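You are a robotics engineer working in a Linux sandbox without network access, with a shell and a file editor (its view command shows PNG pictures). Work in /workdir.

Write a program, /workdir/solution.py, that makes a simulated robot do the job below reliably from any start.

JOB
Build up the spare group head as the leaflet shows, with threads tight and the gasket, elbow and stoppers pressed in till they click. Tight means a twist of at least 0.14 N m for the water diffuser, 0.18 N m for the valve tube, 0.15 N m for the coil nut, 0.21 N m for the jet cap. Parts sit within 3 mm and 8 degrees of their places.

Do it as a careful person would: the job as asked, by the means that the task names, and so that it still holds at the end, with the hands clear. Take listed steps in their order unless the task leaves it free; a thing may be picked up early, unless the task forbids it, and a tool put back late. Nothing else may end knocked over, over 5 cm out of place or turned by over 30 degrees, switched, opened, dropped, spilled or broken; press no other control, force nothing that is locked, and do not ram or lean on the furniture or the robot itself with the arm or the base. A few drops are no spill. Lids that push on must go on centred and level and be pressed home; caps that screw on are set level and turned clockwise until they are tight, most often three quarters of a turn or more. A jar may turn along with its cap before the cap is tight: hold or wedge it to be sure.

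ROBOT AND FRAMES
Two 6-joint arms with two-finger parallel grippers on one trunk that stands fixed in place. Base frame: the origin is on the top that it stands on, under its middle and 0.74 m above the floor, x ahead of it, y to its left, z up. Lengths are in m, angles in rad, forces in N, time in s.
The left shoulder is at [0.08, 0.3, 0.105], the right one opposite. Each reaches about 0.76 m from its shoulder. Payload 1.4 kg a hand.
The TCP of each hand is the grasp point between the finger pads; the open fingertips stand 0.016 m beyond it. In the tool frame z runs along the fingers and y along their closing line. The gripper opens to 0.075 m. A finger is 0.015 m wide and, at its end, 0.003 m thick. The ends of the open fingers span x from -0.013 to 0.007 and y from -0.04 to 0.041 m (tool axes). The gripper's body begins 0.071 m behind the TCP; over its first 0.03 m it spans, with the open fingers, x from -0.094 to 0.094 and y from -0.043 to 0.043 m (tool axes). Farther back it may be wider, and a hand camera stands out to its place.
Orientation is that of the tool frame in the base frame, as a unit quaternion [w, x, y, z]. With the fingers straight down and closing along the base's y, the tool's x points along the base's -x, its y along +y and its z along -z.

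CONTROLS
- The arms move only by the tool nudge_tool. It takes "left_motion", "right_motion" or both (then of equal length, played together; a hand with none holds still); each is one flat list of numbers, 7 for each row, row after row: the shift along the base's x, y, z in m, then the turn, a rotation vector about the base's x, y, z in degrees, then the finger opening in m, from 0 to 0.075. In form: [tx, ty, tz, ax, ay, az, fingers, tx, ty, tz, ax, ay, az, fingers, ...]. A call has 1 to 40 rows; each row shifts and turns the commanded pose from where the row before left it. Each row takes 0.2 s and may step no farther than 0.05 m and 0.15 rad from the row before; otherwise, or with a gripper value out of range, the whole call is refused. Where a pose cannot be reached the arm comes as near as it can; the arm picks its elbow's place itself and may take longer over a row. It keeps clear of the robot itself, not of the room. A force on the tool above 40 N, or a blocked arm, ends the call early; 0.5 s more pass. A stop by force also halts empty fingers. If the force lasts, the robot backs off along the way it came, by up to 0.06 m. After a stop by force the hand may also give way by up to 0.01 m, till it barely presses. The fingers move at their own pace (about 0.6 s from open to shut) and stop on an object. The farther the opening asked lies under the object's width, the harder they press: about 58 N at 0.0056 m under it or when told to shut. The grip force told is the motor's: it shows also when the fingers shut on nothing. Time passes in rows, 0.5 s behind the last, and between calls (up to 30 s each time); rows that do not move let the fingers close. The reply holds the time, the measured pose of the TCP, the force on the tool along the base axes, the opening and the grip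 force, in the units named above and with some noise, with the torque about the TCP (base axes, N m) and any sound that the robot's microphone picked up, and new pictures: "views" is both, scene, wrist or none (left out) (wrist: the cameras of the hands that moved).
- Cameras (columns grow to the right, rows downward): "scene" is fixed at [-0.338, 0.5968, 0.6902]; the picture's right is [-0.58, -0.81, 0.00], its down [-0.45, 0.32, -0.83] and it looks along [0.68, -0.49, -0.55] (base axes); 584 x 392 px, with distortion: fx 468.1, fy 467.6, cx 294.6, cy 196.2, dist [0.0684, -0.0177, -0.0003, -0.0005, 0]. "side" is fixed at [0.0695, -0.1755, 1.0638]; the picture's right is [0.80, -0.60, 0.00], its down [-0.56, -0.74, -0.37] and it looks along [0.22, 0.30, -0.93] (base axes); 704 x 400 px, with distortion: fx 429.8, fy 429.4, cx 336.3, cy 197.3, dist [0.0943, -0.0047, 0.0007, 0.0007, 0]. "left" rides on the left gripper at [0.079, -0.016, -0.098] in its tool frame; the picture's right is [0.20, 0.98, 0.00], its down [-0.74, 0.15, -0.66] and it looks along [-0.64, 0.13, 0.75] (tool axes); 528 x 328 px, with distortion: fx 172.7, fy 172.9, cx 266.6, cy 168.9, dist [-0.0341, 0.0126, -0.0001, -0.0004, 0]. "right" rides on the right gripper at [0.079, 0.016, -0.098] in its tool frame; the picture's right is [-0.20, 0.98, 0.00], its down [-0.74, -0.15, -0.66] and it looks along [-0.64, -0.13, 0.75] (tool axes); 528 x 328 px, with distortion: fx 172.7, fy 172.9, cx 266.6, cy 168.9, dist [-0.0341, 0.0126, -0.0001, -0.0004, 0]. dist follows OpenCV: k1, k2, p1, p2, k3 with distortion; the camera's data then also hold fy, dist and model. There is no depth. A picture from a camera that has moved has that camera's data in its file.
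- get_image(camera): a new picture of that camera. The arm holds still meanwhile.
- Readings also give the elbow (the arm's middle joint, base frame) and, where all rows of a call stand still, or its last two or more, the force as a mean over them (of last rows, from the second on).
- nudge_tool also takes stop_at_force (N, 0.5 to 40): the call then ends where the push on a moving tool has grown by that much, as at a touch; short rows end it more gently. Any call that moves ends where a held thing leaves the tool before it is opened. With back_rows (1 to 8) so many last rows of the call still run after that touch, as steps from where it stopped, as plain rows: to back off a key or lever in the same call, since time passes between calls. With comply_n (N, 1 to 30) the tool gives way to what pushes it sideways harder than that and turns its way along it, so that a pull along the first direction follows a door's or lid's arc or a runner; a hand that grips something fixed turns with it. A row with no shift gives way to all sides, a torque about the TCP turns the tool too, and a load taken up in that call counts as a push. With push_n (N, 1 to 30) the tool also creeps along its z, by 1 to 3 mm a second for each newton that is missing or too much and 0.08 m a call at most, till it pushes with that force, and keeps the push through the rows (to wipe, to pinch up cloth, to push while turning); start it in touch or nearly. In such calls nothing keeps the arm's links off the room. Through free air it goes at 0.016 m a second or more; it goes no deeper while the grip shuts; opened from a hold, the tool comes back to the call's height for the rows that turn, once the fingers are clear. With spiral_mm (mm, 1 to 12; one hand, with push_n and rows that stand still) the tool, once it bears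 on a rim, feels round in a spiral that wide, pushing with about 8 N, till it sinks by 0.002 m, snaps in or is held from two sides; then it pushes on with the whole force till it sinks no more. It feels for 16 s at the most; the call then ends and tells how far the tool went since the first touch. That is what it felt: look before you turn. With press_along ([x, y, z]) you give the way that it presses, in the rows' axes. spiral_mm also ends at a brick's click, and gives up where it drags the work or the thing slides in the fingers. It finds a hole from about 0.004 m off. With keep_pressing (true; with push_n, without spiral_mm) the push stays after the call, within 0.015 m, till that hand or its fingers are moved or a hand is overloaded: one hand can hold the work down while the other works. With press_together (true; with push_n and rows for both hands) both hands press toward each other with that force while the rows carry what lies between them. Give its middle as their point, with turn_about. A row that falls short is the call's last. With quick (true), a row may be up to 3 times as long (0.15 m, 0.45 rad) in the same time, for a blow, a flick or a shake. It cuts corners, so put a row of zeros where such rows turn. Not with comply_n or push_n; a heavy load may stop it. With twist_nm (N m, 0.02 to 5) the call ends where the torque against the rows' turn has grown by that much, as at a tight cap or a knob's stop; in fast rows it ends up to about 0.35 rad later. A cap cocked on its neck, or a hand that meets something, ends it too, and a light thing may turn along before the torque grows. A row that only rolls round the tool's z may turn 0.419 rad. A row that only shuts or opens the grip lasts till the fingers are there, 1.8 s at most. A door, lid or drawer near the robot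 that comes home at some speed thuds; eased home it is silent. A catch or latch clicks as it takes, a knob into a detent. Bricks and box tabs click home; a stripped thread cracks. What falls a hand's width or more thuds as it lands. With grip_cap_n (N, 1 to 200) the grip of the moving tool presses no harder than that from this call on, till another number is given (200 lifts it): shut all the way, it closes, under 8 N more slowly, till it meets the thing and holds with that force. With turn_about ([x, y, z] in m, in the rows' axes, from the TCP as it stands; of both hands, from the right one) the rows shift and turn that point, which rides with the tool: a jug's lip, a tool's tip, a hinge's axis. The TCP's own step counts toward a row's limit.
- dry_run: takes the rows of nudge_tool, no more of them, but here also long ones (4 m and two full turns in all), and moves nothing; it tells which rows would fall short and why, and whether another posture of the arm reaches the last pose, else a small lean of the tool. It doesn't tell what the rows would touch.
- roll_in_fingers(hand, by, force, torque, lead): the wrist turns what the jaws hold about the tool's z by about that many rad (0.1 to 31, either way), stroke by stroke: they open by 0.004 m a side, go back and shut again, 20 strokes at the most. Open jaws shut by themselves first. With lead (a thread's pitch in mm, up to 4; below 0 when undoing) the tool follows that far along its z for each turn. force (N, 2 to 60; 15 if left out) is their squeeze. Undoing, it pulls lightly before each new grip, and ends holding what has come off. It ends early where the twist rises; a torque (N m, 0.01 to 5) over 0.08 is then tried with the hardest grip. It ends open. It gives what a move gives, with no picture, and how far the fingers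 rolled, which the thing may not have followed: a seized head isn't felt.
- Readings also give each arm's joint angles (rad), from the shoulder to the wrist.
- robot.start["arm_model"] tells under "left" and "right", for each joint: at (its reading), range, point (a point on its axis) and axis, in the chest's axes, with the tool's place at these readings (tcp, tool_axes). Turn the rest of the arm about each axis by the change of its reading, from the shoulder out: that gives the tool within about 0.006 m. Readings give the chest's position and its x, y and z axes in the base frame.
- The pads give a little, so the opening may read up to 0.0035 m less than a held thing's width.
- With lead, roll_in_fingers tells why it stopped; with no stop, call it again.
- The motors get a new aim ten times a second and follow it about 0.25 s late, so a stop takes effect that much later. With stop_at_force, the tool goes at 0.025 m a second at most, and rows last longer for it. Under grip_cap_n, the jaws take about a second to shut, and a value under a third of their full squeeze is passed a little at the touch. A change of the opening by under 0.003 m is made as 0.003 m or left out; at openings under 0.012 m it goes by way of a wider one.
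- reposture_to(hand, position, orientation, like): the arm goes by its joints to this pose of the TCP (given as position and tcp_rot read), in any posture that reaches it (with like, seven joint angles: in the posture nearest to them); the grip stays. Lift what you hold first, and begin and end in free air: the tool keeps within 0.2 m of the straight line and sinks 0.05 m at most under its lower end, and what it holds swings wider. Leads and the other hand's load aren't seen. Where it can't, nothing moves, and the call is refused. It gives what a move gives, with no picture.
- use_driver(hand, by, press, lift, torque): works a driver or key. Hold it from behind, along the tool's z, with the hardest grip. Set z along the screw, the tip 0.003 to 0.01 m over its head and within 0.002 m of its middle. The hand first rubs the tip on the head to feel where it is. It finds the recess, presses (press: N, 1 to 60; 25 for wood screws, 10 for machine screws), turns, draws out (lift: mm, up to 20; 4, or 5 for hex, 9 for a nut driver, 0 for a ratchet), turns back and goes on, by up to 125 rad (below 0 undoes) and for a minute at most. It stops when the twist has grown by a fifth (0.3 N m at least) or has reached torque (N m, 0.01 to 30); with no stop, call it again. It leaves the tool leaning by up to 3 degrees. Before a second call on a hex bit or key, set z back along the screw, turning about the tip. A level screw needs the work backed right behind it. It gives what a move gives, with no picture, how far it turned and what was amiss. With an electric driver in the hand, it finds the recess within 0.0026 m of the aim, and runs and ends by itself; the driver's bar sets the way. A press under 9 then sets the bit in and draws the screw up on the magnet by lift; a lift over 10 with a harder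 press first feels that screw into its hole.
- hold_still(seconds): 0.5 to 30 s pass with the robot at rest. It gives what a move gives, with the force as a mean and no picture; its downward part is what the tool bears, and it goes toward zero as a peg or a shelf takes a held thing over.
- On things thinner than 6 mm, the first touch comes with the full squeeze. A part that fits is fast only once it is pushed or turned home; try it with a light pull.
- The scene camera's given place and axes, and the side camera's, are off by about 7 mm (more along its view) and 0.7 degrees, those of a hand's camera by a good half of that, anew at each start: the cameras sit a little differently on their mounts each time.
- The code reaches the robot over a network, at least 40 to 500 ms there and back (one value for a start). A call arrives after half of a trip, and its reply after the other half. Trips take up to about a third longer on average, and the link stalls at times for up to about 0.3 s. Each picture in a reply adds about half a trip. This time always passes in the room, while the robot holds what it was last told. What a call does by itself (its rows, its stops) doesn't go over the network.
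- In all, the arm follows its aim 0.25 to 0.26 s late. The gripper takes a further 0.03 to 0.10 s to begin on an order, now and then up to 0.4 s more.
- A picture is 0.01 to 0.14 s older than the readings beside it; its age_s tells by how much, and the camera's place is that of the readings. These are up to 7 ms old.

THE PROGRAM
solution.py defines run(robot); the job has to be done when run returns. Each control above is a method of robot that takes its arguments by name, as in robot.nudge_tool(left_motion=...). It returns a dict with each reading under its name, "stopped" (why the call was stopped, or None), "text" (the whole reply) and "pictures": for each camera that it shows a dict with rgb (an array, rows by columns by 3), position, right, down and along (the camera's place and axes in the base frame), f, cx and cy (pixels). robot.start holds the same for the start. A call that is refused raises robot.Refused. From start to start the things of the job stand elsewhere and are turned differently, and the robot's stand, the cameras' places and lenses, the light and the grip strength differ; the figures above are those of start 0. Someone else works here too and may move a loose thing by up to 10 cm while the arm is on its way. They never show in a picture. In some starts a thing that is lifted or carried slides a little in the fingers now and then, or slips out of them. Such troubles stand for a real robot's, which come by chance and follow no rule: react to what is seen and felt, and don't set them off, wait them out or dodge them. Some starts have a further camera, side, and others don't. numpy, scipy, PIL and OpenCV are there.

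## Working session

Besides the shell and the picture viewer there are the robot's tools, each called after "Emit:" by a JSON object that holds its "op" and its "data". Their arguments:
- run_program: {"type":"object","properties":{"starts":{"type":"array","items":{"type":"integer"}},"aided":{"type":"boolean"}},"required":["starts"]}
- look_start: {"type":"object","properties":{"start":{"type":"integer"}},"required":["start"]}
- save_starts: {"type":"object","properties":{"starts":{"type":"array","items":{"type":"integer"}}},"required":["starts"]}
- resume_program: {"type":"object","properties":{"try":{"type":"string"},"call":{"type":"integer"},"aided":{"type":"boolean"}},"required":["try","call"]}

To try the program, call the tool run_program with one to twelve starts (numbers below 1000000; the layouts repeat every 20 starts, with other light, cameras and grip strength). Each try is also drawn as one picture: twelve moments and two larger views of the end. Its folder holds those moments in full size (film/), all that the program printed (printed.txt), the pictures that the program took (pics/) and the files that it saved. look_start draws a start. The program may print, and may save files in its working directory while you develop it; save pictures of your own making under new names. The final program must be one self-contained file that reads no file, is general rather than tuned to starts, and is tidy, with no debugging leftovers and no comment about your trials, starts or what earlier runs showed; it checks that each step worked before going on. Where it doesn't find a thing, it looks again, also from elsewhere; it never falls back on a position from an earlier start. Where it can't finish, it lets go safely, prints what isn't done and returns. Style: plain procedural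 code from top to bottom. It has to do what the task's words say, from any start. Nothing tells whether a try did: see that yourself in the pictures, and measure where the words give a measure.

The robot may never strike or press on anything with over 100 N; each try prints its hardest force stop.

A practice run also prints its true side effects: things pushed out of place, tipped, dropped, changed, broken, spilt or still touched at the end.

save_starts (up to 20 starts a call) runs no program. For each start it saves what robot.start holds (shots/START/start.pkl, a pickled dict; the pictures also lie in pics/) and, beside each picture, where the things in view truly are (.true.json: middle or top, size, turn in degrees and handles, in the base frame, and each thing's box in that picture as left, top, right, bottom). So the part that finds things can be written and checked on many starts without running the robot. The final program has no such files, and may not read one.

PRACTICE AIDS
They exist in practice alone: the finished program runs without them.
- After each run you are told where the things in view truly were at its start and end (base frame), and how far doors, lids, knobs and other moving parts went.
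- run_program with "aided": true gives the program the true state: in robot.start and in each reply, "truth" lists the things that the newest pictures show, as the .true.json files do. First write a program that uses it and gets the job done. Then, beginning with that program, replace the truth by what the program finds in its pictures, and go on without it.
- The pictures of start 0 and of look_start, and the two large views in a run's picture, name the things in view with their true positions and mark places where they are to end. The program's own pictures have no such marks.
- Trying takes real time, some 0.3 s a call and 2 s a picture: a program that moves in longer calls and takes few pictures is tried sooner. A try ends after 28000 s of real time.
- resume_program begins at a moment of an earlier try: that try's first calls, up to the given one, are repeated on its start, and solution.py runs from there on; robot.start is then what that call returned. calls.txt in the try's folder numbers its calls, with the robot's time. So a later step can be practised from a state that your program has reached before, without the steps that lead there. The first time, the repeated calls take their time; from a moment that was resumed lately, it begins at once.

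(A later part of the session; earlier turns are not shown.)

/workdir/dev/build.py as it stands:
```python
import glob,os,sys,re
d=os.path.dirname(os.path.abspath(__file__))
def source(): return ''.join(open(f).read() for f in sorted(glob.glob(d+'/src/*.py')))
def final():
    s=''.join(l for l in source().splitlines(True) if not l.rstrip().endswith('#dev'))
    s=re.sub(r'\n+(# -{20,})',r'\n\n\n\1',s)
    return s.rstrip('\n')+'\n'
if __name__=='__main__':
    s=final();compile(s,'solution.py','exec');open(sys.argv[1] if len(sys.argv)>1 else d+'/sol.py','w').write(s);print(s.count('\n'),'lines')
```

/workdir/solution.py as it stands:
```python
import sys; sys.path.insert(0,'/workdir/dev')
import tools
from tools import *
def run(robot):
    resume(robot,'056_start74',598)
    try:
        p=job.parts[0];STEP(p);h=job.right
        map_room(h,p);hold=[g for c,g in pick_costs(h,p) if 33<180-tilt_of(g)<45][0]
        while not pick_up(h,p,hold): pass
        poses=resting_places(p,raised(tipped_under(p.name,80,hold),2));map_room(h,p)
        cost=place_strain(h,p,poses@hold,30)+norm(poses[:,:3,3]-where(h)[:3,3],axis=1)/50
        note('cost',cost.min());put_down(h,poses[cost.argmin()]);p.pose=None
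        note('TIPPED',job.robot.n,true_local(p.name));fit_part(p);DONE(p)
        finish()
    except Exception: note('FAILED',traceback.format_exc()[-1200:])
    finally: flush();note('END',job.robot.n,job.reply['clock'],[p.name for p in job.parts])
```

```bash
cd /workdir; python dev/build.py /tmp/sol_build.py; sed -n 1,570p /tmp/sol_build.py
```

```text
2286 lines
"""Builds up the spare group head with two arms.

Lengths are in mm and angles in degrees, except in twists (mm, rad) and in the
calls to the robot. Poses are 4 x 4 matrices.
"""
import functools
import itertools
from types import SimpleNamespace

import cv2
import numpy as np
from numpy.linalg import inv, norm
from scipy.optimize import linear_sum_assignment
from scipy.sparse.csgraph import dijkstra
from scipy.spatial.transform import Rotation

job = SimpleNamespace()


class Trouble(Exception):
    """A step did not work."""


# ---------------------------------------------------------------- geometry

def rotation(vector):
    return cv2.Rodrigues(np.array(vector, float))[0]


def frame(axes, place):
    pose = np.eye(4)
    pose[:3, :3], pose[:3, 3] = axes, place
    return pose


def at(x=0, y=0, z=0, yaw=0):
    return frame(rotation([0, 0, np.radians(yaw)]), [x, y, z])


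def twist(six):
    return frame(rotation(six[3:]), six[:3])


def untwist(pose):
    return np.r_[pose[:3, 3], Rotation.from_matrix(pose[:3, :3]).as_rotvec()]


def carry_twist(pose):
    """The matrix that takes a twist in the pose's frame to the outer frame."""
    axes = pose[:3, :3]
    return np.block([[axes, np.cross(pose[:3, 3], axes.T).T], [np.zeros((3, 3)), axes]])


def moved(pose, points):
    return np.asarray(points, float) @ pose[:3, :3].T + pose[:3, 3]


def wrap(angle, period=360):
    return (angle + period / 2) % period - period / 2


def bearing(vector):
    return np.degrees(np.arctan2(vector[1], vector[0]))


def yaw_of(pose):
    return bearing(pose[:2, 1]) - 90


def tilt_of(pose):
    return np.degrees(np.arccos(np.clip(pose[2, 2], -1, 1)))


def posture(place, heading, lean=0):
    """A tool pose: fingers down, camera looking along heading, tips leaning that way."""
    return at(*place, heading) @ twist([0, 0, 0, 0, np.radians(180 - lean), 0])


def spread(*sigmas):
    """The covariance of a twist, from standard deviations in mm and degrees."""
    return np.diag(np.r_[sigmas[:3], np.radians(sigmas[3:])] ** 2)


def grid(*axes):
    return np.array(list(itertools.product(*axes)), float)


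# ---------------------------------------------------------------- solids
# A shape is a list of solids, each upright in its own frame. "edges" names those that are looked for in pictures:
# top, bottom, sides and the rim of the hole.

def disc(radius, low, high, edges="tbs", hole=0, x=0, y=0):
    return SimpleNamespace(middle=np.array([x, y], float), radius=radius, corners=None,
                           low=low, high=high, edges=edges, hole=hole, frame=None)


def spout(radius, start, end, z):
    """A round pipe along y."""
    solid = disc(radius, start, end, "ts")
    solid.frame = at(z=z) @ twist([0, 0, 0, -np.pi / 2, 0, 0])
    return solid


def into_solid(solid, points):
    return points if solid.frame is None else moved(inv(solid.frame), points)


def out_of_solid(solid, points):
    return points if solid.frame is None else moved(solid.frame, points)


def prism(corners, low, high, edges="tbs", hole=0):
    corners = np.array(corners, float)
    middle = corners.mean(0)
    return SimpleNamespace(middle=middle, radius=norm(corners - middle, axis=1).max(), corners=corners,
                           low=low, high=high, edges=edges, hole=hole, frame=None)


def box(x0, x1, y0, y1, low, high, edges="tbs", hole=0):
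    return prism([[x0, y0], [x1, y0], [x1, y1], [x0, y1]], low, high, edges, hole)


def hexagon(flats, low, high, edges="tbs"):
    angle = np.radians(30 + 60 * np.arange(6))
    return prism(flats / 3 ** 0.5 * np.c_[np.cos(angle), np.sin(angle)], low, high, edges)


def circle(middle, radius, z, step):
    """Points on a level circle, each with its direction along the circle."""
    angle = np.linspace(0, 2 * np.pi, max(8, round(2 * np.pi * radius / step)), endpoint=False)
    cos, sin = np.cos(angle), np.sin(angle)
    return np.c_[middle[0] + radius * cos, middle[1] + radius * sin, z + 0 * cos, -sin, cos, 0 * cos]


def line(start, end, step):
    start, span = np.array(start, float), np.subtract(end, start)
    count = max(1, round(norm(span) / step))
    share = (np.arange(count)[:, None] + 0.5) / count
    return np.c_[start + share * span, np.tile(span / norm(span), (count, 1))]


def solid_edges(solid, eye, step):
    pieces, corners, eye = [], solid.corners, into_solid(solid, eye)
    for letter, z in (("t", solid.high), ("b", solid.low)):
        if letter in solid.edges and corners is None:
            pieces.append(circle(solid.middle, solid.radius, z, step))
        elif letter in solid.edges:
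            pieces += [line([*a, z], [*b, z], step) for a, b in zip(np.roll(corners, 1, 0), corners)]
    if "s" in solid.edges:
        if corners is None:
            away = eye[:2] - solid.middle
            angle = np.radians(bearing(away)) + np.array([1, -1]) * np.arccos(min(1, solid.radius / norm(away)))
            corners = solid.middle + solid.radius * np.c_[np.cos(angle), np.sin(angle)]
        pieces += [line([*corner, solid.low], [*corner, solid.high], step) for corner in corners]
    if "h" in solid.edges:
        pieces.append(circle(solid.middle, solid.hole, solid.high, step))
    if solid.frame is not None:
        pieces = [np.c_[moved(solid.frame, piece[:, :3]), piece[:, 3:] @ solid.frame[:3, :3].T] for piece in pieces]
    return pieces


def round_span(start, rays, radius):
    square, lead = (rays ** 2).sum(1) + 1e-12, rays @ start
    room = lead ** 2 - square * (start @ start - radius ** 2)
    root = np.sqrt(np.maximum(room, 0))
    return np.where(room > 0, (-lead - root) / square, np.inf), np.where(room > 0, (root - lead) / square, -np.inf)


def hidden(shape, viewpoint, points, grow=-0.2):
    """Which of the points the shape hides from the viewpoint."""
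    result = np.zeros(len(points), bool)
    for solid in shape:
        eye = into_solid(solid, viewpoint)
        rays = into_solid(solid, points) - eye + 1e-9
        low, high = (solid.low - grow - eye[2]) / rays[:, 2], (solid.high + grow - eye[2]) / rays[:, 2]
        enter, leave = np.maximum(np.minimum(low, high), 0), np.maximum(low, high)
        if solid.corners is None:
            first, last = round_span(eye[:2] - solid.middle, rays[:, :2], solid.radius + grow)
        else:
            sides = solid.corners - np.roll(solid.corners, 1, 0)
            normals = np.c_[sides[:, 1], -sides[:, 0]] / norm(sides, axis=1)[:, None]
            speed = rays[:, :2] @ normals.T + 1e-12
            meet = (((solid.corners - eye[:2]) * normals).sum(1) + grow) / speed
            first, last = np.where(speed < 0, meet, -np.inf).max(1), np.where(speed > 0, meet, np.inf).min(1)
        enter, leave = np.maximum(enter, first), np.minimum(leave, last)
        if solid.hole:
            first, last = round_span(eye[:2] - solid.middle, rays[:, :2], solid.hole - grow)
            enter = np.where((first <= enter) & (enter < last), last, enter)
        result |= (enter < leave) & (enter < 1)
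    return result


# ---------------------------------------------------------------- the things

FINGER_EDGES = [([6.81, 3.54, 8.71], [7.24, 7.61, -15.58]), ([7.24, 7.61, -15.58], [7.25, 22.5, -51.9]),
                ([-6.63, -0.51, 7.3], [-46.63, 2.01, -36.04])]
FINGER_HULLS = [[[7, 0, 10], [7, 3.3, 10], [0, 0, 15], [-7, -0.5, 7.4], [-7, 3, 7.4], [7, 7.6, -16], [7, 0, -16]],
                [[7, 0, -16], [7, 7.6, -16], [-7, -0.5, 7.4], [-7, 3, 7.4], [7, 27, -62], [7, 28, -75], [7, 0, -75],
                 [-47, 1, -36], [-89, 2, -67], [-59, 24, -67]]]
GRIPPER_HULL = grid([-93, 9], [-62, 62], [-65, -145])
WRIST_HULL = np.vstack([grid([40, 66, 92], [-32, 32], [0]), grid([40, 66, 92], [-16, 16], [28]), grid([-35, 35], [-42, 42], [-74])])
TIP = 15


def rounded_box(half_x, half_y, corner):
    angles = np.radians([0, 45, 90])
    quarter = np.c_[half_x - corner + corner * np.cos(angles), half_y - corner + corner * np.sin(angles)]
    return np.vstack([quarter, quarter[::-1] * [-1, 1], -quarter, quarter[::-1] * [1, -1]])


BOWL, VALVE, JET, BLOCK = -72.3, 7.7, 64.2, 109.8
FLOOR = 6
ROBOT = [disc(55, 0, 500, "", 0, 10), disc(48, 0, 160, "", 0, 60, 300), disc(48, 0, 160, "", 0, 60, -300)]
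PARKED, UPPER_ARM = [disc(95, 0, 400, "")], [disc(70, 0, 400, "")]
TRAY, TAPER = [prism(rounded_box(95.5, 116.1, 10), 0, 15, "")], 4.5
RIM = [box(-95, 95, y - 1, y + 1, FLOOR, 14, "") for y in (-114.5, 114.5)] + [
    box(x - 1, x + 1, -115, 115, FLOOR, 14, "") for x in (-94, 94)]
HEAD = [box(-125, 125, -58, 58, 0, 8.7), disc(45.7, 41, 47.5, "tsh", 37, BOWL), disc(44, 9, 41, "", 0, BOWL),
        box(-30, 96.6, -20, 20, 9, 40, ""), box(96.6, 122.8, -48.5, 48.5, 9, 43.9, "t"),
        disc(5.5, 43.8, 43.9, "t", 0, BLOCK, 32.5), disc(5.5, 43.8, 43.9, "t", 0, BLOCK, -32.5),
        disc(25.1, 41, 44.4, "t", 0, BOWL), disc(3.5, 44.4, 54.3, "ts", 0, BOWL),
        disc(13.8, 40, 48.3, "tbs", 0, VALVE), disc(8.3, 48.3, 56, "tsh", 6.5, VALVE),
        disc(14.8, 40, 48.3, "tbs", 0, JET), disc(10.1, 48.3, 54, "tsh", 9.1, JET)]
SHAPES = {
    "water diffuser": [disc(14.6, 0, 12, "tbsh", 4.4)],
    "shower cup": [disc(27.8, 1.5, 20, "ts"), disc(30, 0, 1.5, "b")],
    "blue gasket": [disc(36.5, 0, 8, "tbh", 29)],
    "flow jet": [hexagon(10.1, 9, 20.8), disc(3.9, 0, 9, "bs"), hexagon(8.3, 20.8, 22, "t")],
    "jet strainer": [disc(7.8, 0, 22)],
    "copper ring": [disc(14.9, 0, 2, "tbh", 11.7)],
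    "jet cap": [hexagon(29.2, 0, 22, "bs"), disc(12.8, 22, 26.2, "t"), disc(10.2, 0, 0.1, "b")],
    "valve seal": [disc(14.1, 0, 3, "tbh", 9.9)],
    "valve plunger": [disc(5.4, 0, 28)],
    "valve tube": [hexagon(25.4, 0, 10), disc(7.9, 10, 44.3, "ts"), disc(4.9, 44.3, 56, ""), disc(4.1, 56, 69, "ts")],
    "solenoid coil": [box(-17, 17, -17.8, 17.8, 0, 36, "tbsh", 8.3), box(-3, 3, -28.2, -18, 9, 10, "t"),
                      box(4.8, 11.4, -28.2, -18, 19.5, 20.5, "t"), box(-11.4, -4.8, -28.2, -18, 19.5, 20.5, "t")],
    "coil washer": [disc(11.9, 0, 2, "tbh", 5.6)],
    "coil nut": [disc(12.1, 0, 10, "tbsh", 5.3)],
    "drain elbow": [disc(6.5, 17.3, 21, "t"), disc(8.5, 9.6, 17.3, "bs"), disc(8.5, 0, 9.1, "bs"), spout(3.6, 7, 22, 14.5)],
    "red stopper": [disc(8.4, 7, 20), disc(4.7, 0, 7, "bs")]}
PLAIN, BRASS = (-0.11, 0.07), (-0.23, -0.42)
TINTS = {"water diffuser": BRASS, "flow jet": BRASS, "valve tube": BRASS, "coil nut": BRASS,
         "blue gasket": (0.2, 0.37), "copper ring": (-0.35, -0.08), "red stopper": (-0.74, 0.03), "jet cap": (-0.17, 0)}
PEG_TOP = 18
TOP_HEAVY = ["flow jet", "jet cap", "red stopper"]
TERMINALS = np.vstack([grid([x], [-21, -24, -27], [z]) for x, z in ((0, 9.5), (8, 20), (-8, 20))])
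# An elbow that lies on its side rolls until its spout rests, and can only be taken from its back to the spout's end.
SPINS = {"drain elbow": [-13, 193]}
LYING_GRIPS = {"drain elbow": {"width": 30.5, "middle": 6.75, "depth": 5}}


def step(name, x, y, z, entry, slack, width, hold, depth, turn=0, squeeze=40, keyed=False, torque=0, turns=3,
         press=None, aside=0, drop=0, collar=False, snug=False, spare=0.26, yaw=0, jiggle=0):
    """A step of the leaflet.

    The part ends with its foot at x, y, z on the head. It first meets the head at the height entry. The fingers bring
    it to drop above its end, and may let it go slack above that, or jiggle higher still if jiggling does not lower it.
    They take it where it is width wide, hold above its foot, aside from its axis and depth behind their tips, at any
    heading or at multiples of turn.
    A keyed part has a set heading, yaw. A thread is turned to its torque and spare more. A push fit is pressed with the
    fingertips press apart; it clicks unless it is merely snug. A collar lies round a boss on a base of its own width."""
    return SimpleNamespace(name=name, seat=at(x, y, z, yaw), entry=entry, slack=slack, width=width, hold=hold, depth=depth,
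                           turn=turn, squeeze=squeeze, keyed=keyed, torque=torque, thread=360 * turns, press=press,
                           aside=aside, drop=drop, collar=collar, snug=snug, spare=spare, jiggle=jiggle, middle=0)


LEAFLET = [
    step("water diffuser", BOWL, 0, 44.4, 54.5, 3, 29.2, 7, 4.5, torque=0.14, drop=3.75),
    step("shower cup", BOWL, 0, 40, 56.5, 3, 56, 13, 6, squeeze=9),
    step("blue gasket", BOWL, 0, 41, 60, 2.5, 7.5, 6.5, 1.5, squeeze=9, press=62, aside=32.8, drop=15.5),
    step("flow jet", JET, 0, 40, 54, 1.7, 10.3, 18.5, 3.5, turn=60, jiggle=2.8),
    step("jet strainer", JET, 0, 48, 62, 2.3, 15.6, 17, 5, squeeze=25, jiggle=1.7),
    step("copper ring", JET, 0, 48.3, 70, 9, 29.8, 1, 3.5, squeeze=25, collar=True),
    step("jet cap", JET, 0, 50.3, 70, 2, 29, 13, 8, turn=60, torque=0.21, drop=3.75, jiggle=1.5),
    step("valve seal", VALVE, 0, 48.3, 56, 3.2, 28.2, 1.5, 3.5, squeeze=60, collar=True, snug=True, press=21.5),
    step("valve plunger", VALVE, 0, 48, 56, 2, 10.8, 23, 6, jiggle=2.5),
    step("valve tube", VALVE, 0, 51, 76, 3, 25, 6, 4, turn=60, torque=0.18, drop=3.75),
    # Tightening the nut takes the coil along clockwise, so it is set a little the other way.
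    step("solenoid coil", VALVE, 0, 61, 120, 5, 35, 29, 8, turn=90, keyed=True, yaw=6.1),
    step("coil washer", VALVE, 0, 97, 120, 4, 23.8, 1, 3.5, drop=3, jiggle=7),
    step("coil nut", VALVE, 0, 98.3, 120, 3, 24.2, 7.5, 4, torque=0.15, turns=6, drop=9, spare=0.1),
    step("drain elbow", VALVE, 0, 110, 120, 5, 16.4, 14.5, 7, turn=180, squeeze=60, keyed=True, press=0),
    step("red stopper", BLOCK, 32.5, 37, 44, 3.8, 16.8, 16.5, 5, squeeze=60, press=0, jiggle=1.7),
    step("red stopper", BLOCK, -32.5, 37, 44, 3.8, 16.8, 16.5, 5, squeeze=60, press=0, jiggle=1.7)]
BY_SIZE = [["blue gasket", "shower cup", "solenoid coil"],
           ["valve seal", "water diffuser", "coil washer", "coil nut", "copper ring", "red stopper", "valve tube"],
           ["jet cap", "jet strainer", "drain elbow"], ["valve plunger", "flow jet"]]


# ---------------------------------------------------------------- arms
# job.state holds what is learnt from the pictures, with its covariance in job.doubt. For each arm: the
# errors of the six joint readings, of the base's place and of the tool's length, and a twist of the
# camera on its mount. For the head and each tray: x, y and yaw.

JOINTS = [0, 1, 3, 4, 5, 6]
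ELBOW_RANGE = np.radians([26, 156])
MOST_SAG, MOST_STEERING = np.array([15, 15, 14, 0.05, 0.05, 0.05]), np.array([3.5, 3.5, 0, 0.05, 0.05, 0.05])
LEFT_CAMERA = frame(Rotation.from_rotvec([-34.36, -27.96, 74.70], degrees=True).as_matrix(), [79.9, -16.1, -102.4])


def new_hand(name, index):
    model, side = job.reply["arm_model"][name], 1 - 2 * index
    chest = np.array(job.reply["chest position"])
    axes = np.array(model["axis"])[JOINTS]
    tool_axes = Rotation.from_matrix(np.array(model["tool_axes"]).T).as_matrix()
    hand = SimpleNamespace(
        name=name, side=side, zero=np.array(model["at"])[JOINTS], limits=np.array(model["range"])[JOINTS],
        pivots=1000 * (np.array(model["point"])[JOINTS] + chest), axes=axes / norm(axes, axis=1)[:, None],
        home=frame(tool_axes, 1000 * (model["tcp"] + chest)),
        camera=np.diag([1, side, 1, 1]) @ LEFT_CAMERA @ np.diag([side, 1, 1, 1]),
        errors=slice(16 * index, 16 * index + 10), mount=slice(16 * index + 10, 16 * index + 16), held=None,
        tint=None, sag=np.zeros(6), balked=[])
    hand.limits[2] = ELBOW_RANGE
    hand.base = hand.pivots[0, :2]
    centre = hand.pivots[5] + hand.axes[5] * ((hand.pivots[4] - hand.pivots[5]) @ hand.axes[5])
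    hand.wrist = moved(inv(hand.home), centre)
    hand.links = norm(np.diff([*hand.pivots[1:4], centre], axis=0), axis=1)
    hand.shape_at_zero = arm_shape(hand, hand.home[None])[0][0]
    hand.aim, hand.width = read_pose(hand), opening(hand)
    return hand


def read_pose(hand):
    turn = Rotation.from_quat(np.roll(job.reply[hand.name + "_tcp_rot"], -1))
    return frame(turn.as_matrix(), 1000 * np.array(job.reply[hand.name + "_position"]))


def read_angles(hand):
    return np.array(job.reply[hand.name + "_joint angles"])[JOINTS]


def opening(hand):
    return 1000 * job.reply[hand.name + "_width"]


def force(hand):
    return np.array(job.reply[hand.name + "_wrist_force"])


def chain(hand, angles):
    """The tool's pose at these joint angles, and each joint's twist."""
    pose, pivots, axes = np.eye(4), [], []
    for pivot, axis, angle in zip(hand.pivots, hand.axes, angles - hand.zero):
        pivots.append(moved(pose, pivot))
        axes.append(pose[:3, :3] @ axis)
        turn = rotation(axis * angle)
        pose = pose @ frame(turn, pivot - turn @ pivot)
    return pose @ hand.home, np.c_[np.cross(pivots, axes), axes].T


def arm_shape(hand, poses):
    """For tool poses: the six joints' angles in the arm's own terms, and points on the wrist's motors."""
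    tool_x, tool_z = poses[:, :3, 0], poses[:, :3, 2]
    centre = poses[:, :3, :3] @ hand.wrist + poses[:, :3, 3]
    swing = np.arctan2(centre[:, 1] - hand.base[1], centre[:, 0] - hand.base[0])
    out, up = np.c_[np.cos(swing), np.sin(swing), 0 * swing], np.array([0, 0, 1])
    pitch = np.arctan2((tool_z * out).sum(1), -tool_z[:, 2])
    bend = np.arcsin(np.clip((tool_z * np.cross(up, out)).sum(1), -1, 1))
    ahead = out * np.cos(pitch)[:, None] + up * np.sin(pitch)[:, None]
    roll = np.arctan2((np.cross(ahead, -tool_x) * tool_z).sum(1), -(ahead * tool_x).sum(1))
    down = np.cross(ahead, np.cross(out, up))
    elbow_end = centre - hand.links[2] * down
    reach = ((elbow_end - [*hand.base, 0]) * out).sum(1) - norm(hand.pivots[1, :2] - hand.base)
    rise = elbow_end[:, 2] - hand.pivots[1, 2]
    upper, fore, chord = hand.links[0], hand.links[1], np.hypot(reach, rise)
    lift = np.arctan2(rise, reach) + np.arccos(np.clip((upper ** 2 + chord ** 2 - fore ** 2) / (2 * upper * chord), -1, 1))
    fold = np.arccos(np.clip((chord ** 2 - upper ** 2 - fore ** 2) / (2 * upper * fore), -1, 1))
    angles = np.c_[swing * hand.axes[0, 2], -lift, fold, lift - fold - pitch, bend * hand.axes[4, 0],
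                   -roll * hand.axes[5, 2]]
    return angles, centre[:, None] + WRIST_HULL @ np.stack([ahead, np.cross(up, out), down], 1)


def own_room(hand, poses, angles):
    """How far the gripper and its camera stay from the arm's own base and upper arm, and from those of the parked one."""
    swing, lift = angles[:, 0] * hand.axes[0, 2], -angles[:, 1]
    upper = np.c_[np.cos(swing) * np.cos(lift), np.sin(swing) * np.cos(lift), np.sin(lift)]
    shoulder = np.c_[hand.base + 20 * np.c_[np.cos(swing), np.sin(swing)], np.full(len(poses), hand.pivots[1, 2])]
    columns = [[*hand.base, z] for z in (20, 65)] + [[*partner(hand).base, z] for z in range(20, 350, 55)]
    arms = np.array([shoulder + length * upper for length in range(0, 250, 40)] + [0 * upper + point for point in columns])
    return np.min([norm(arms - (poses @ point)[:, :3], axis=2).min(0) - least
                   for point, least in (([-30, 0, -60, 1], 129), ([90, -16 * hand.side, -120, 1], 60))], axis=0)


def solve_arm(hand, goals):
    """The joint readings at which the tool truly has these poses."""
    errors = job.state[hand.errors]
    angles = arm_shape(hand, at(*-errors[6:9]) @ np.reshape(goals, (-1, 4, 4)) @ at(z=-errors[9]))[0]
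    return angles - hand.shape_at_zero + hand.zero - errors[:6]


def reach_margin(hand, goals):
    """How many degrees the tightest joint stays from its limit."""
    angles = solve_arm(hand, goals)
    return np.degrees(np.minimum(angles - hand.limits[:, 0], hand.limits[:, 1] - angles).min(1))


def true_pose(hand, pose, angles):
    errors = job.state[hand.errors]
    bent = chain(hand, angles + errors[:6])[0] @ inv(chain(hand, angles)[0])
    return at(*errors[6:9]) @ bent @ pose @ at(z=errors[9])


def where(hand):
    return true_pose(hand, read_pose(hand), read_angles(hand))


def as_read(hand, goal):
    """What the readings will say when the tool truly has this pose."""
    errors, angles = job.state[hand.errors], solve_arm(hand, goal)[0]
    bent = chain(hand, angles + errors[:6])[0] @ inv(chain(hand, angles)[0])
    return inv(bent) @ at(*-errors[6:9]) @ goal @ at(z=-errors[9])


# ---------------------------------------------------------------- motion

def command(control, **arguments):
    reply = getattr(job.robot, control)(**arguments)
    job.reply = {**job.reply, **reply}
    job.clicks += "snap" in reply["text"] or "click" in reply["text"]
    return reply


def steps(hand, start, goal, pace, roll=8):
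    """Poses along a straight line; the wrist rolls the way that its joint allows."""
    radials = [bearing(pose[:2, 3] - hand.base) for pose in (start, goal)]
    first, last = (radial + wrap(yaw_of(pose) - radial) for radial, pose in zip(radials, (start, goal)))
    level = at(yaw=-first) @ start
    tilt = untwist(inv(level) @ at(yaw=-last) @ goal) * [0, 0, 0, 1, 1, 1]
    shift = goal[:3, 3] - start[:3, 3]
    roll = min(roll, pace / 2)
    count = int(max(norm(shift) / pace, (abs(last - first) + np.degrees(norm(tilt))) / roll)) + 1
    return [frame((at(yaw=first + share * (last - first)) @ level @ twist(share * tilt))[:3, :3],
                  start[:3, 3] + share * shift) for share in np.arange(1, count + 1) / count]


def glide(hand, start, goal, pace):
    """True poses from start to goal, with all joints turning evenly."""
    errors = job.state[hand.errors]
    first, last = solve_arm(hand, [start, goal]) + errors[:6]
    count = int(max(norm((goal - start)[:3, 3]) / pace, np.degrees(norm(last - first)) / (pace / 3.5))) + 1
    between = np.linspace(first, last, count + 1)[1:-1]
    return [at(*errors[6:9]) @ chain(hand, angles)[0] @ at(z=errors[9]) for angles in between] + [goal]


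def split(start, goal):
    """Poses from start to goal that are no farther apart than a row may step."""
    shift, turn = goal[:3, 3] - start[:3, 3], untwist(goal @ inv(start))[3:]
    rolls = norm(np.cross(turn, start[:3, 2])) < 0.015 and norm(shift) < 1.7
    count = int(max(norm(shift) / 49, norm(turn) / (0.41 if rolls else 0.148))) + 1
    return [frame(rotation(share * turn) @ start[:3, :3], start[:3, 3] + share * shift)
            for share in np.arange(1, count + 1) / count]


def play(hand, poses, width=None, rest=0, **options):
    """Leads the commanded pose through these poses, given as they will be read."""
    width = hand.width if width is None else float(np.clip(width, 0, 75))
    poses = [hand.aim, *poses]
    poses = [pose for start, goal in zip(poses, poses[1:]) for pose in split(start, goal)] + poses[-1:] * rest
    views = options.pop("views", "none")
    for first in range(0, len(poses), 40):
        batch, rows = poses[first:first + 40], []
        for start, goal in zip([hand.aim, *batch], batch):
            rows += [*(goal[:3, 3] - start[:3, 3]) / 1000, *np.degrees(untwist(goal @ inv(start))[3:]), width / 1000]
        reply = command("nudge_tool", views=views if first + 40 >= len(poses) else "none",
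                        **{hand.name + "_motion": [float(number) for number in rows]}, **options)
        hand.aim, hand.width = batch[-1], width
        if reply["stopped"] or "out of reach" in reply["text"]:
            hand.aim, hand.sag = read_pose(hand), np.zeros(6)
            hand.balked += [where(hand)] * ("robot's body" in reply["text"])
            if "left the tool" in reply["text"] or "twist_nm" not in options:
                raise Trouble(reply["stopped"] or "the %s arm fell short" % hand.name)
            break
    return reply


def offset(hand):
    """How far the tool stands off its command: a shift and a turn."""
    now = read_pose(hand)
    return np.r_[now[:3, 3] - hand.aim[:3, 3], untwist(now @ inv(hand.aim))[3:]]


def lag(hand):
    """How far the tool stands off its command because something holds it back."""
    return offset(hand) - hand.sag


def note_sag(hand):
    """Notes how far the soft joints let the tool hang off its command in free air."""
    hand.sag = np.clip(offset(hand), -MOST_SAG, MOST_SAG)


def order(hand, goal, sag):
    """The command that brings the tool to this true pose."""
    goal = as_read(hand, goal)
    return frame(rotation(-sag[3:]) @ goal[:3, :3], goal[:3, 3] - sag[:3])


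def move(hand, *goals, pace=30, roll=8, **options):
    """Goes through these true poses in straight lines."""
    poses = [hand.aim]
    for goal in goals:
        poses += steps(hand, poses[-1], order(hand, goal, hand.sag), pace, roll)
    return play(hand, poses[1:], **options)


def swivel(hand, goal):
    """Turns the open hand round what stands between its fingers."""
    move(hand, *steps(hand, where(hand), goal, 44, 20), pace=48, roll=24)


def settle(hand, goal, within=0.5, tries=4):
    """Corrects the tool's pose in free air until it is this near to the goal."""
    for _ in range(tries):
        miss = untwist(inv(where(hand)) @ goal)
        if norm(miss[:3]) < within and np.degrees(norm(miss[3:])) < 2 * within:
            break
        note_sag(hand)
        move(hand, goal, pace=8, rest=2)


def sink(hand, goal, by):
    """Lowers the command, and steers the tool back over the goal as far as that takes little force."""
    aim = order(hand, goal, hand.sag + np.clip(lag(hand), -MOST_STEERING, MOST_STEERING))
    aim[2, 3] = hand.aim[2, 3] - by
    play(hand, steps(hand, hand.aim, aim, 2.5))


def height_over(hand, goal):
    return where(hand)[2, 3] - goal[2, 3]


def lower(hand, goal, stage=4, most_lag=6):
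    """Goes down to the goal by stages, until the tool is there or is held up."""
    for _ in range(40):
        if height_over(hand, goal) < 0.7 or lag(hand)[2] > most_lag or force(hand)[2] > 18:
            break
        sink(hand, goal, np.clip(height_over(hand, goal), 2, stage))


def ease_down(hand, goal):
    """Lowers the tool through free air, and counts what it then lags behind as the joints' friction."""
    lower(hand, goal, 4, 11)
    if height_over(hand, goal) < 0.7:
        hand.sag[2] += max(0, lag(hand)[2] - 2)


def wiggle(hand, radius):
    """Circles the command out to this radius and back, so that a part that bears lightly on a rim slides off it."""
    sizes = radius * np.minimum(1, 1.5 * np.sin(np.linspace(0, np.pi, 22)[1:]))
    play(hand, [at(*moved(at(yaw=45 * count), [size, 0, 0])) @ hand.aim for count, size in enumerate(sizes)])


def relax(hand):
    """Stops pushing on whatever the tool touches."""
    move(hand, where(hand), pace=6)


def raised(pose, by):
    return at(z=by) @ pose


def in_reach(hand, pose):
    """The pose, with the fingers leaning away from the arm's base and turned as little as brings it within reach."""
    pivot = at(*pose[:3, 3], bearing(pose[:2, 3] - hand.base))
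    poses = [pivot @ twist(np.radians([0, 0, 0, 0, -lean, turn])) @ inv(pivot) @ pose
             for lean, turn in grid(range(0, 21, 2), [0, 5, -5])]
    return poses[np.argmax(np.minimum(reach_margin(hand, poses), 2.5))]


def withdraw(hand, by, **options):
```

```bash
cd /workdir; cat dev/src/g_handling.py | sed -n 1,330p
```

```text
# ---------------------------------------------------------------- planning a carry

TOPPLE = 112


def lies(part):
    return abs(part.pose[2, 2]) < 0.7


def upturned(part):
    return part.pose[2, 2] <= -0.7


def is_thin(part):
    return height_of(part.name) < 4


def leans_for(part):
    """The angles between the fingers and the part's axis that are worth trying."""
    if upturned(part):
        return [side * lean for side in (1, -1) for lean in (140, 146, 152)]
    if lies(part):
        return [side * lean for side in (1, -1) for lean in (45, 50, 55, 60, 65, 70, 80, 90, 100, 115, 130)
                if lean < 70 or not part.how.keyed]
    return [0, 5, 10, 15, 20, 25, 30, 35, 40, -10, -20]


def grips(part, lean, lift, rolls=(0,)):
    """The tool's poses, in the part's frame, in which it may hold the part; rolled round its axis if it lies."""
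    how, headings = part.how, np.arange(0, 360, 10)
    if lies(part) and how.keyed:
        headings = 90 * round(bearing(part.pose[2, :2]) / 90) + np.array([0, 180])
    elif lies(part):
        headings = bearing(part.pose[2, :2]) + np.add.outer([0, 180], rolls).ravel()
    elif how.turn == 180:
        headings = np.add.outer([90, 270], span(30, 15)).ravel()
    elif how.turn:
        headings = np.arange(0, 360, how.turn) + 90
    return np.array([posture([0, how.middle, how.hold], heading, lean) @ at(0, aside, how.depth - TIP - lift)
                     for heading in headings for aside in {how.aside, -how.aside}])


def pick_strain(hand, part, poses):
    return strain(hand, poses, min(75, part.how.width + 9), 30)


def place_strain(hand, part, poses, rise):
    return strain(hand, at(z=4) @ poses, part.how.width + 5, rise)


def pick_costs(hand, part):
    """For each lean of the tool, the grips with which the hand can take the part, and their costs."""
    choices = []
    for lean in leans_for(part):
        for lift in (0, 1.5, 3, 4.5):
            holds = grips(part, lean, lift, span(24, 8))
            cost = pick_strain(hand, part, part.pose @ holds) + 2 * lift
            if part.how.keyed:
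                cost += np.abs([wrap(yaw_of(hold) - 90, part.how.turn) for hold in holds]) / 4
            usable = np.flatnonzero(np.isfinite(cost)) if part.how.keyed else np.argsort(cost)[:1]
            choices += [(cost[index], holds[index]) for index in usable if np.isfinite(cost[index])]
            if np.isfinite(cost.min()):
                break
    return sorted(choices, key=lambda choice: choice[0])


def tipped_under(name, tilt, hold):
    """A part's pose on a level top, tipped by this angle and spun so that the grip is above it."""
    return resting(name, tilt, -bearing(hold[:2, 2]))


def needs_righting(part):
    return upturned(part) or lies(part) and part.how.keyed


def let_go_in(part, hold):
    """The pose to let the part go in, relative to the one it comes to rest in. An upturned part is tipped only so far
    that it falls on its side, and a keyed one that lies is raised only so far that it falls on its foot."""
    if upturned(part):
        return inv(on_its_side(part.name)) @ tipped_under(part.name, TOPPLE, hold)
    return at(yaw=bearing(hold[:2, 2])) @ tipped_under(part.name, 20, hold) if needs_righting(part) else at()


def plan_carry(part, targets, rise, onward=0):
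    """The least awkward way to take the part to one of the targets, coming down on it from this height."""
    best = SimpleNamespace(cost=np.inf)
    for hand in job.hands:
        map_room(hand, part)
        for pick, hold in pick_costs(hand, part):
            if pick < best.cost:
                ends = targets @ let_go_in(part, hold)
                cost = pick + place_strain(hand, part, ends @ hold, rise) + onward
                if cost.min() < best.cost:
                    best = SimpleNamespace(cost=cost.min(), hand=hand, hold=hold, target=ends[cost.argmin()])
    return best


def seats(part):
    """The poses in which the fingers may leave the part on the head."""
    how = part.how
    return np.array([body_pose("head") @ how.seat @ at(z=how.drop, yaw=yaw) for yaw in range(0, 1 if how.keyed else 360, 10)])


def approach_of(how):
    """From how high above the place where it is let go a part is brought down on the head."""
    return how.entry - how.seat[2, 3] - how.drop + 3


def resting_places(part, level):
    """Poses on the bare table, well clear of everything, for a part that rests at the origin in the level pose."""
    map_room(job.hands[0], part)
    places = grid(np.arange(150, 420, 25), np.arange(-300, 301, 25), [0])
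    room = cv2.distanceTransform(((job.heights[0] == 0) & job.bare).astype("u1"), cv2.DIST_L2, 3) * CELL
    places = places[nearest(room, cells(places)) > girth_of(part.name) + 18]
    return np.array([at(*place, yaw) @ level for place in places for yaw in range(0, 360, 20)]).reshape(-1, 4, 4)


def plan_relay(part):
    """A carry to a place on the table from which the part can then be fitted."""
    level = at(*-middle_of(part)[:2], -lowest_of(part.name, part.pose)) @ part.pose
    if upturned(part):
        level = on_its_side(part.name)
    elif part.how.keyed:
        level = at()
    later, poses = SimpleNamespace(how=part.step, pose=level), resting_places(part, level)
    onward = np.full(len(poses), np.inf)
    for hand, lean in itertools.product(job.hands if len(poses) else [], leans_for(later)):
        map_room(hand, part)
        for hold in grips(later, lean, 3 if is_thin(part) else 1.5)[:None if lies(later) or part.how.keyed else 1]:
            fitting = place_strain(hand, later, seats(part) @ hold, approach_of(part.how) + 8).min()
            if fitting < np.inf:
                onward = np.minimum(onward, fitting + pick_strain(hand, later, poses @ hold))
    plan = plan_carry(part, poses[onward < np.inf], 30, onward[onward < np.inf]) if np.isfinite(onward).any() else None
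    if plan is None or plan.cost == np.inf:
        part.pose = None
        raise Trouble("neither arm can bring the %s to the head" % part.name)
    return plan


# ---------------------------------------------------------------- picking up and putting down

def refit(view, part, guess):
    """Fits a resting part in a close picture; it may have shifted and turned."""
    view.blockers = loose(part) + rims()
    found = polish([view], part.name, guess, 4)
    if found.match < 0.35:
        farther = polish([view], part.name, guess, 10)
        found = farther if farther.match > found.match + 0.15 else found
    found.turn = np.degrees(untwist(found.pose @ inv(guess))[5])
    found.pose = at(*found.pose[:3, 3], found.turn) @ frame(guess[:3, :3], 0)
    return found


def sight_part(view, part):
    """Fits a resting part at the height at which the same picture shows the tray or the head."""
    body = max(BODIES, key=lambda body: in_sight(view, body))
    view.blockers = loose(part)
    shift = observe(view, body) if in_sight(view, body) > 0.1 else None
    place = part.pose[:3, 3]
    return refit(view, part, part.pose if shift is None else at(*moved(shift, place) - place) @ part.pose)


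def rests_otherwise(view, part, found):
    """Whether this close picture is clearly for one of the rivals of the part's pose, which then replaces it."""
    best = max((refit(view, part, pose) for pose in part.rivals), key=lambda one: one.match, default=found)
    note("  rivals", len(part.rivals), round(best.match, 2)) if part.rivals else None  #dev
    part.rivals = []
    if best.match > max(found.match + 0.15, 0.3):
        part.pose = best.pose
    return part.pose is best.pose


def vote_yaw(view, part, pose):
    """Adds this picture's say on how a keyed part is turned to that of the earlier ones. Returns the correction."""
    yaws, shifts, merits = span(12, 1), [at(*shift) for shift in grid(span(1, 0.5), span(1, 0.5))], []
    for yaw in yaws:
        turned = pose @ at(yaw=yaw)
        total, count = scores([view], SHAPES[part.name], turned, turned @ shifts, 1)
        merits.append((total - count / 10).max())
    part.votes += np.maximum(merits - np.max(merits), -10)
    best = round(np.average(yaws, weights=np.exp(part.votes / 3)))
    part.votes = np.roll(part.votes, -best)
    return at(yaw=best)


def tips_over_foot(part, tool, width):
    """How far the fingertips are above the part's lowest point."""
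    tips = [[x, side * width / 2, z] for x, z in ((0, TIP), (7, 10), (-7, 7.4)) for side in (1, -1)]
    return moved(tool, tips)[:, 2].min() - lowest_of(part.name, part.pose)


def come_down(hand, goal):
    """Brings the open fingers down round a part without leaning on anything."""
    move(hand, goal, pace=5)
    settle(hand, goal, 0.7, 3)
    lower(hand, goal, 2, 7)


def feel_top(hand, part, hold):
    """Stands the open fingertips on the top beside a low part, which tells its true height, and centres them on it.
    They stay on the top only if the part is thin."""
    for again in range(4):
        lower(hand, raised(part.pose @ hold, -12), 4, 7.5)
        view = look(hand)
        gap = tips_over_foot(part, view.tool, view.width)
        perched = gap > 5.5 and again < 3
        part.pose = raised(part.pose, 0 if perched else gap)
        found = refit(view, part, part.pose)
        DEBUG(view, part, found, "feel %.1f" % gap)  #dev
        part.pose = found.pose if found.match > 0.2 else part.pose
        goal = part.pose @ hold
        if is_thin(part) and not perched and norm((goal - view.tool)[:2, 3]) < (1.5, 2, 2.5, 99)[again]:
            break
        above = raised(goal, max(0, height_over(hand, goal)) + 5)
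        move(hand, raised(where(hand), 5), above, pace=6)
        settle(hand, above, 0.7, 3)
        if not is_thin(part) and not perched:
            come_down(hand, goal)
            break


def holds_part(hand, part):
    return part.how.width - 5 < opening(hand) < part.how.width * 1.16 + 2


def fit_in_fingers(view, part, hold, before):
    """Fits the part between the shut fingers. They have centred it, and may have taken it along as the arm crept."""
    crept, fits = np.clip((view.tool - before)[:3, 3], [-5, -5, 0], 5), []
    for share in (0, 0.5, 1) if norm(crept) > 1 else (0,):
        grip = inv(view.tool) @ at(*share * crept) @ part.pose
        guess = view.tool @ at(y=(inv(hold) - grip)[1, 3]) @ grip
        held = carry_twist(inv(guess) @ frame(view.tool[:3, :3], guess[:3, 3]))
        doubt = held @ spread(0.8, 0.2, 0.3, 0.2, 0.5, 4 if part.how.turn == 60 else 0.5) @ held.T
        fits.append(fit([view], SHAPES[part.name], guess, doubt))
        fits[-1].merit = fits[-1].match - 0.04 * share
    note("  crept", crept.round(1), [round(found.match, 2) for found in fits])  #dev
    return max(fits, key=lambda found: found.merit)


def pick_up(hand, part, hold):
    """Takes the part. Returns False without touching it if it lies otherwise than the grip was planned for."""
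    how = part.how
    travel(hand, raised(part.pose @ hold, 32), min(75, how.width + 12))
    note_sag(hand)
    view = look(hand, raised(part.pose @ hold, 32), pace=8)
    found = sight_part(view, part)
    DEBUG(view, part, found, "pick")  #dev
    if rests_otherwise(view, part, found):
        return False
    trusted, part.seen_closely = part.seen_closely, False
    if found.match < 0.2 and not trusted:
        part.pose = None
        raise Trouble("the %s is not where it was" % part.name)
    shifted = norm(found.pose[:3, 3] - part.pose[:3, 3])
    part.pose = found.pose if found.match > 0.1 else part.pose
    if found.match > 0.2 and (abs(found.turn) > 15 or shifted > 9):
        return False
    if how.keyed:
        part.votes = np.zeros(25)
        part.pose = part.pose @ vote_yaw(view, part, part.pose)
    goal = raised(part.pose @ hold, -part.deeper)
    settle(hand, raised(goal, 12), 0.7, 3)
    on_peg = is_thin(part) and part.pose[2, 3] > support(middle_of(part)) + 6
    if tips_over_foot(part, goal, how.width) < 4 and not on_peg and (is_thin(part) or tilt_of(part.pose) > 45):
        feel_top(hand, part, hold)
    else:
        come_down(hand, goal)
    before = where(hand)
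    view = look(hand, width=0, rest=8, grip_cap_n=how.squeeze)
    note("  gripped", job.robot.n, round(opening(hand), 1), job.reply[hand.name + "_grasp_force"], (where(hand)[:3, 3] - goal[:3, 3]).round(1))  #dev
    if not holds_part(hand, part):
        part.deeper = min(part.deeper + 1.5, 3) * on_peg
        part.pose = part.pose if part.deeper else None
        raise Trouble("the fingers missed the %s" % part.name)
    found = fit_in_fingers(view, part, hold, before)
    if how.keyed:
        found.pose = found.pose @ vote_yaw(view, part, found.pose)
    DEBUG(view, part, found, "low")  #dev
    hand.held, part.grip, part.pose, part.handled = part, inv(view.tool) @ found.pose, None, True
    part.askew = False
    view = new_view(hand, withdraw(hand, 32, rest=2, views="wrist"))
    if found.match < 0.2:
        part.grip = inv(view.tool) @ best_shift(view, part, view.tool @ part.grip, span(7, 0.5))
    see_load(hand, view)
    return True


def best_shift(view, part, pose, aheads, slides=()):
    """The pose of a gripped part, shifted along the pads or down them if the picture clearly shows it there."""
    ahead = at(yaw=yaw_of(view.tool))[:3, 0]
    shifts = [way * ahead for way in np.r_[0, aheads]] + [[0, 0, -slide] for slide in slides]
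    total, count = scores([view], SHAPES[part.name], pose, [at(*shift) @ pose for shift in shifts])
    merits = total / (count + 10)
    DEBUG(view, part, SimpleNamespace(pose=pose, match=merits[0], count=count[0]), "%s %s:%.2f" % ("held" if len(slides) else "shut", np.round([np.dot(shifts[merits.argmax()], ahead), shifts[merits.argmax()][2]], 1), merits.max()))  #dev
    return at(*shifts[merits.argmax()]) @ pose if merits.max() > np.clip(0.25, merits[0] + 0.1, merits[0] + 0.18) else pose


def see_load(hand, view):
    """Checks that the part is still in the fingers, and follows it if it sits otherwise in them than believed."""
    part = hand.held
    if not holds_part(hand, part):
        raise Trouble("the %s has slipped out" % part.name)
    pose = best_shift(view, part, view.tool @ part.grip, np.arange(-1.5, 3.6, 0.5), np.arange(2, 12, 0.5))
    part.grip = inv(view.tool) @ (pose @ vote_yaw(view, part, pose) if part.how.keyed else pose)


def see_tilt(hand, view):
    """Checks that a ring has not tipped in the fingers."""
    part = hand.held
    middle, tilts = at(*moved(part.grip, [0, 0, part.how.hold])), span(63, 9)
    holds = [middle @ twist([0, 0, 0, 0, np.radians(tilt), 0]) @ inv(middle) @ part.grip for tilt in tilts]
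    view.blockers = [([solid for solid in built() if solid.radius < 11], body_pose("head"))]
    merits = [fit([view], SHAPES[part.name], view.tool @ hold, spread(1, 1, 1, 1, 1, 0.01)).match for hold in holds]
    note("  tilts", np.round(merits, 2), true_local(part.name))  #dev
    if abs(tilts[np.argmax(merits)]) > 25 and max(merits) > merits[len(tilts) // 2] + 0.1:
        part.grip, part.askew = holds[np.argmax(merits)], True
        raise Trouble("the %s has tipped in the fingers" % part.name)


def release(hand, by=8):
    """Takes the strain off and opens the fingers; a little higher up if they have no room to open."""
    part, width = hand.held, opening(hand)
    for again in range(3):
        if again:
            play(hand, [], 0, rest=4)
        relax(hand)
        if again:
            settle(hand, raised(where(hand), 3.5), 1, 3)
```

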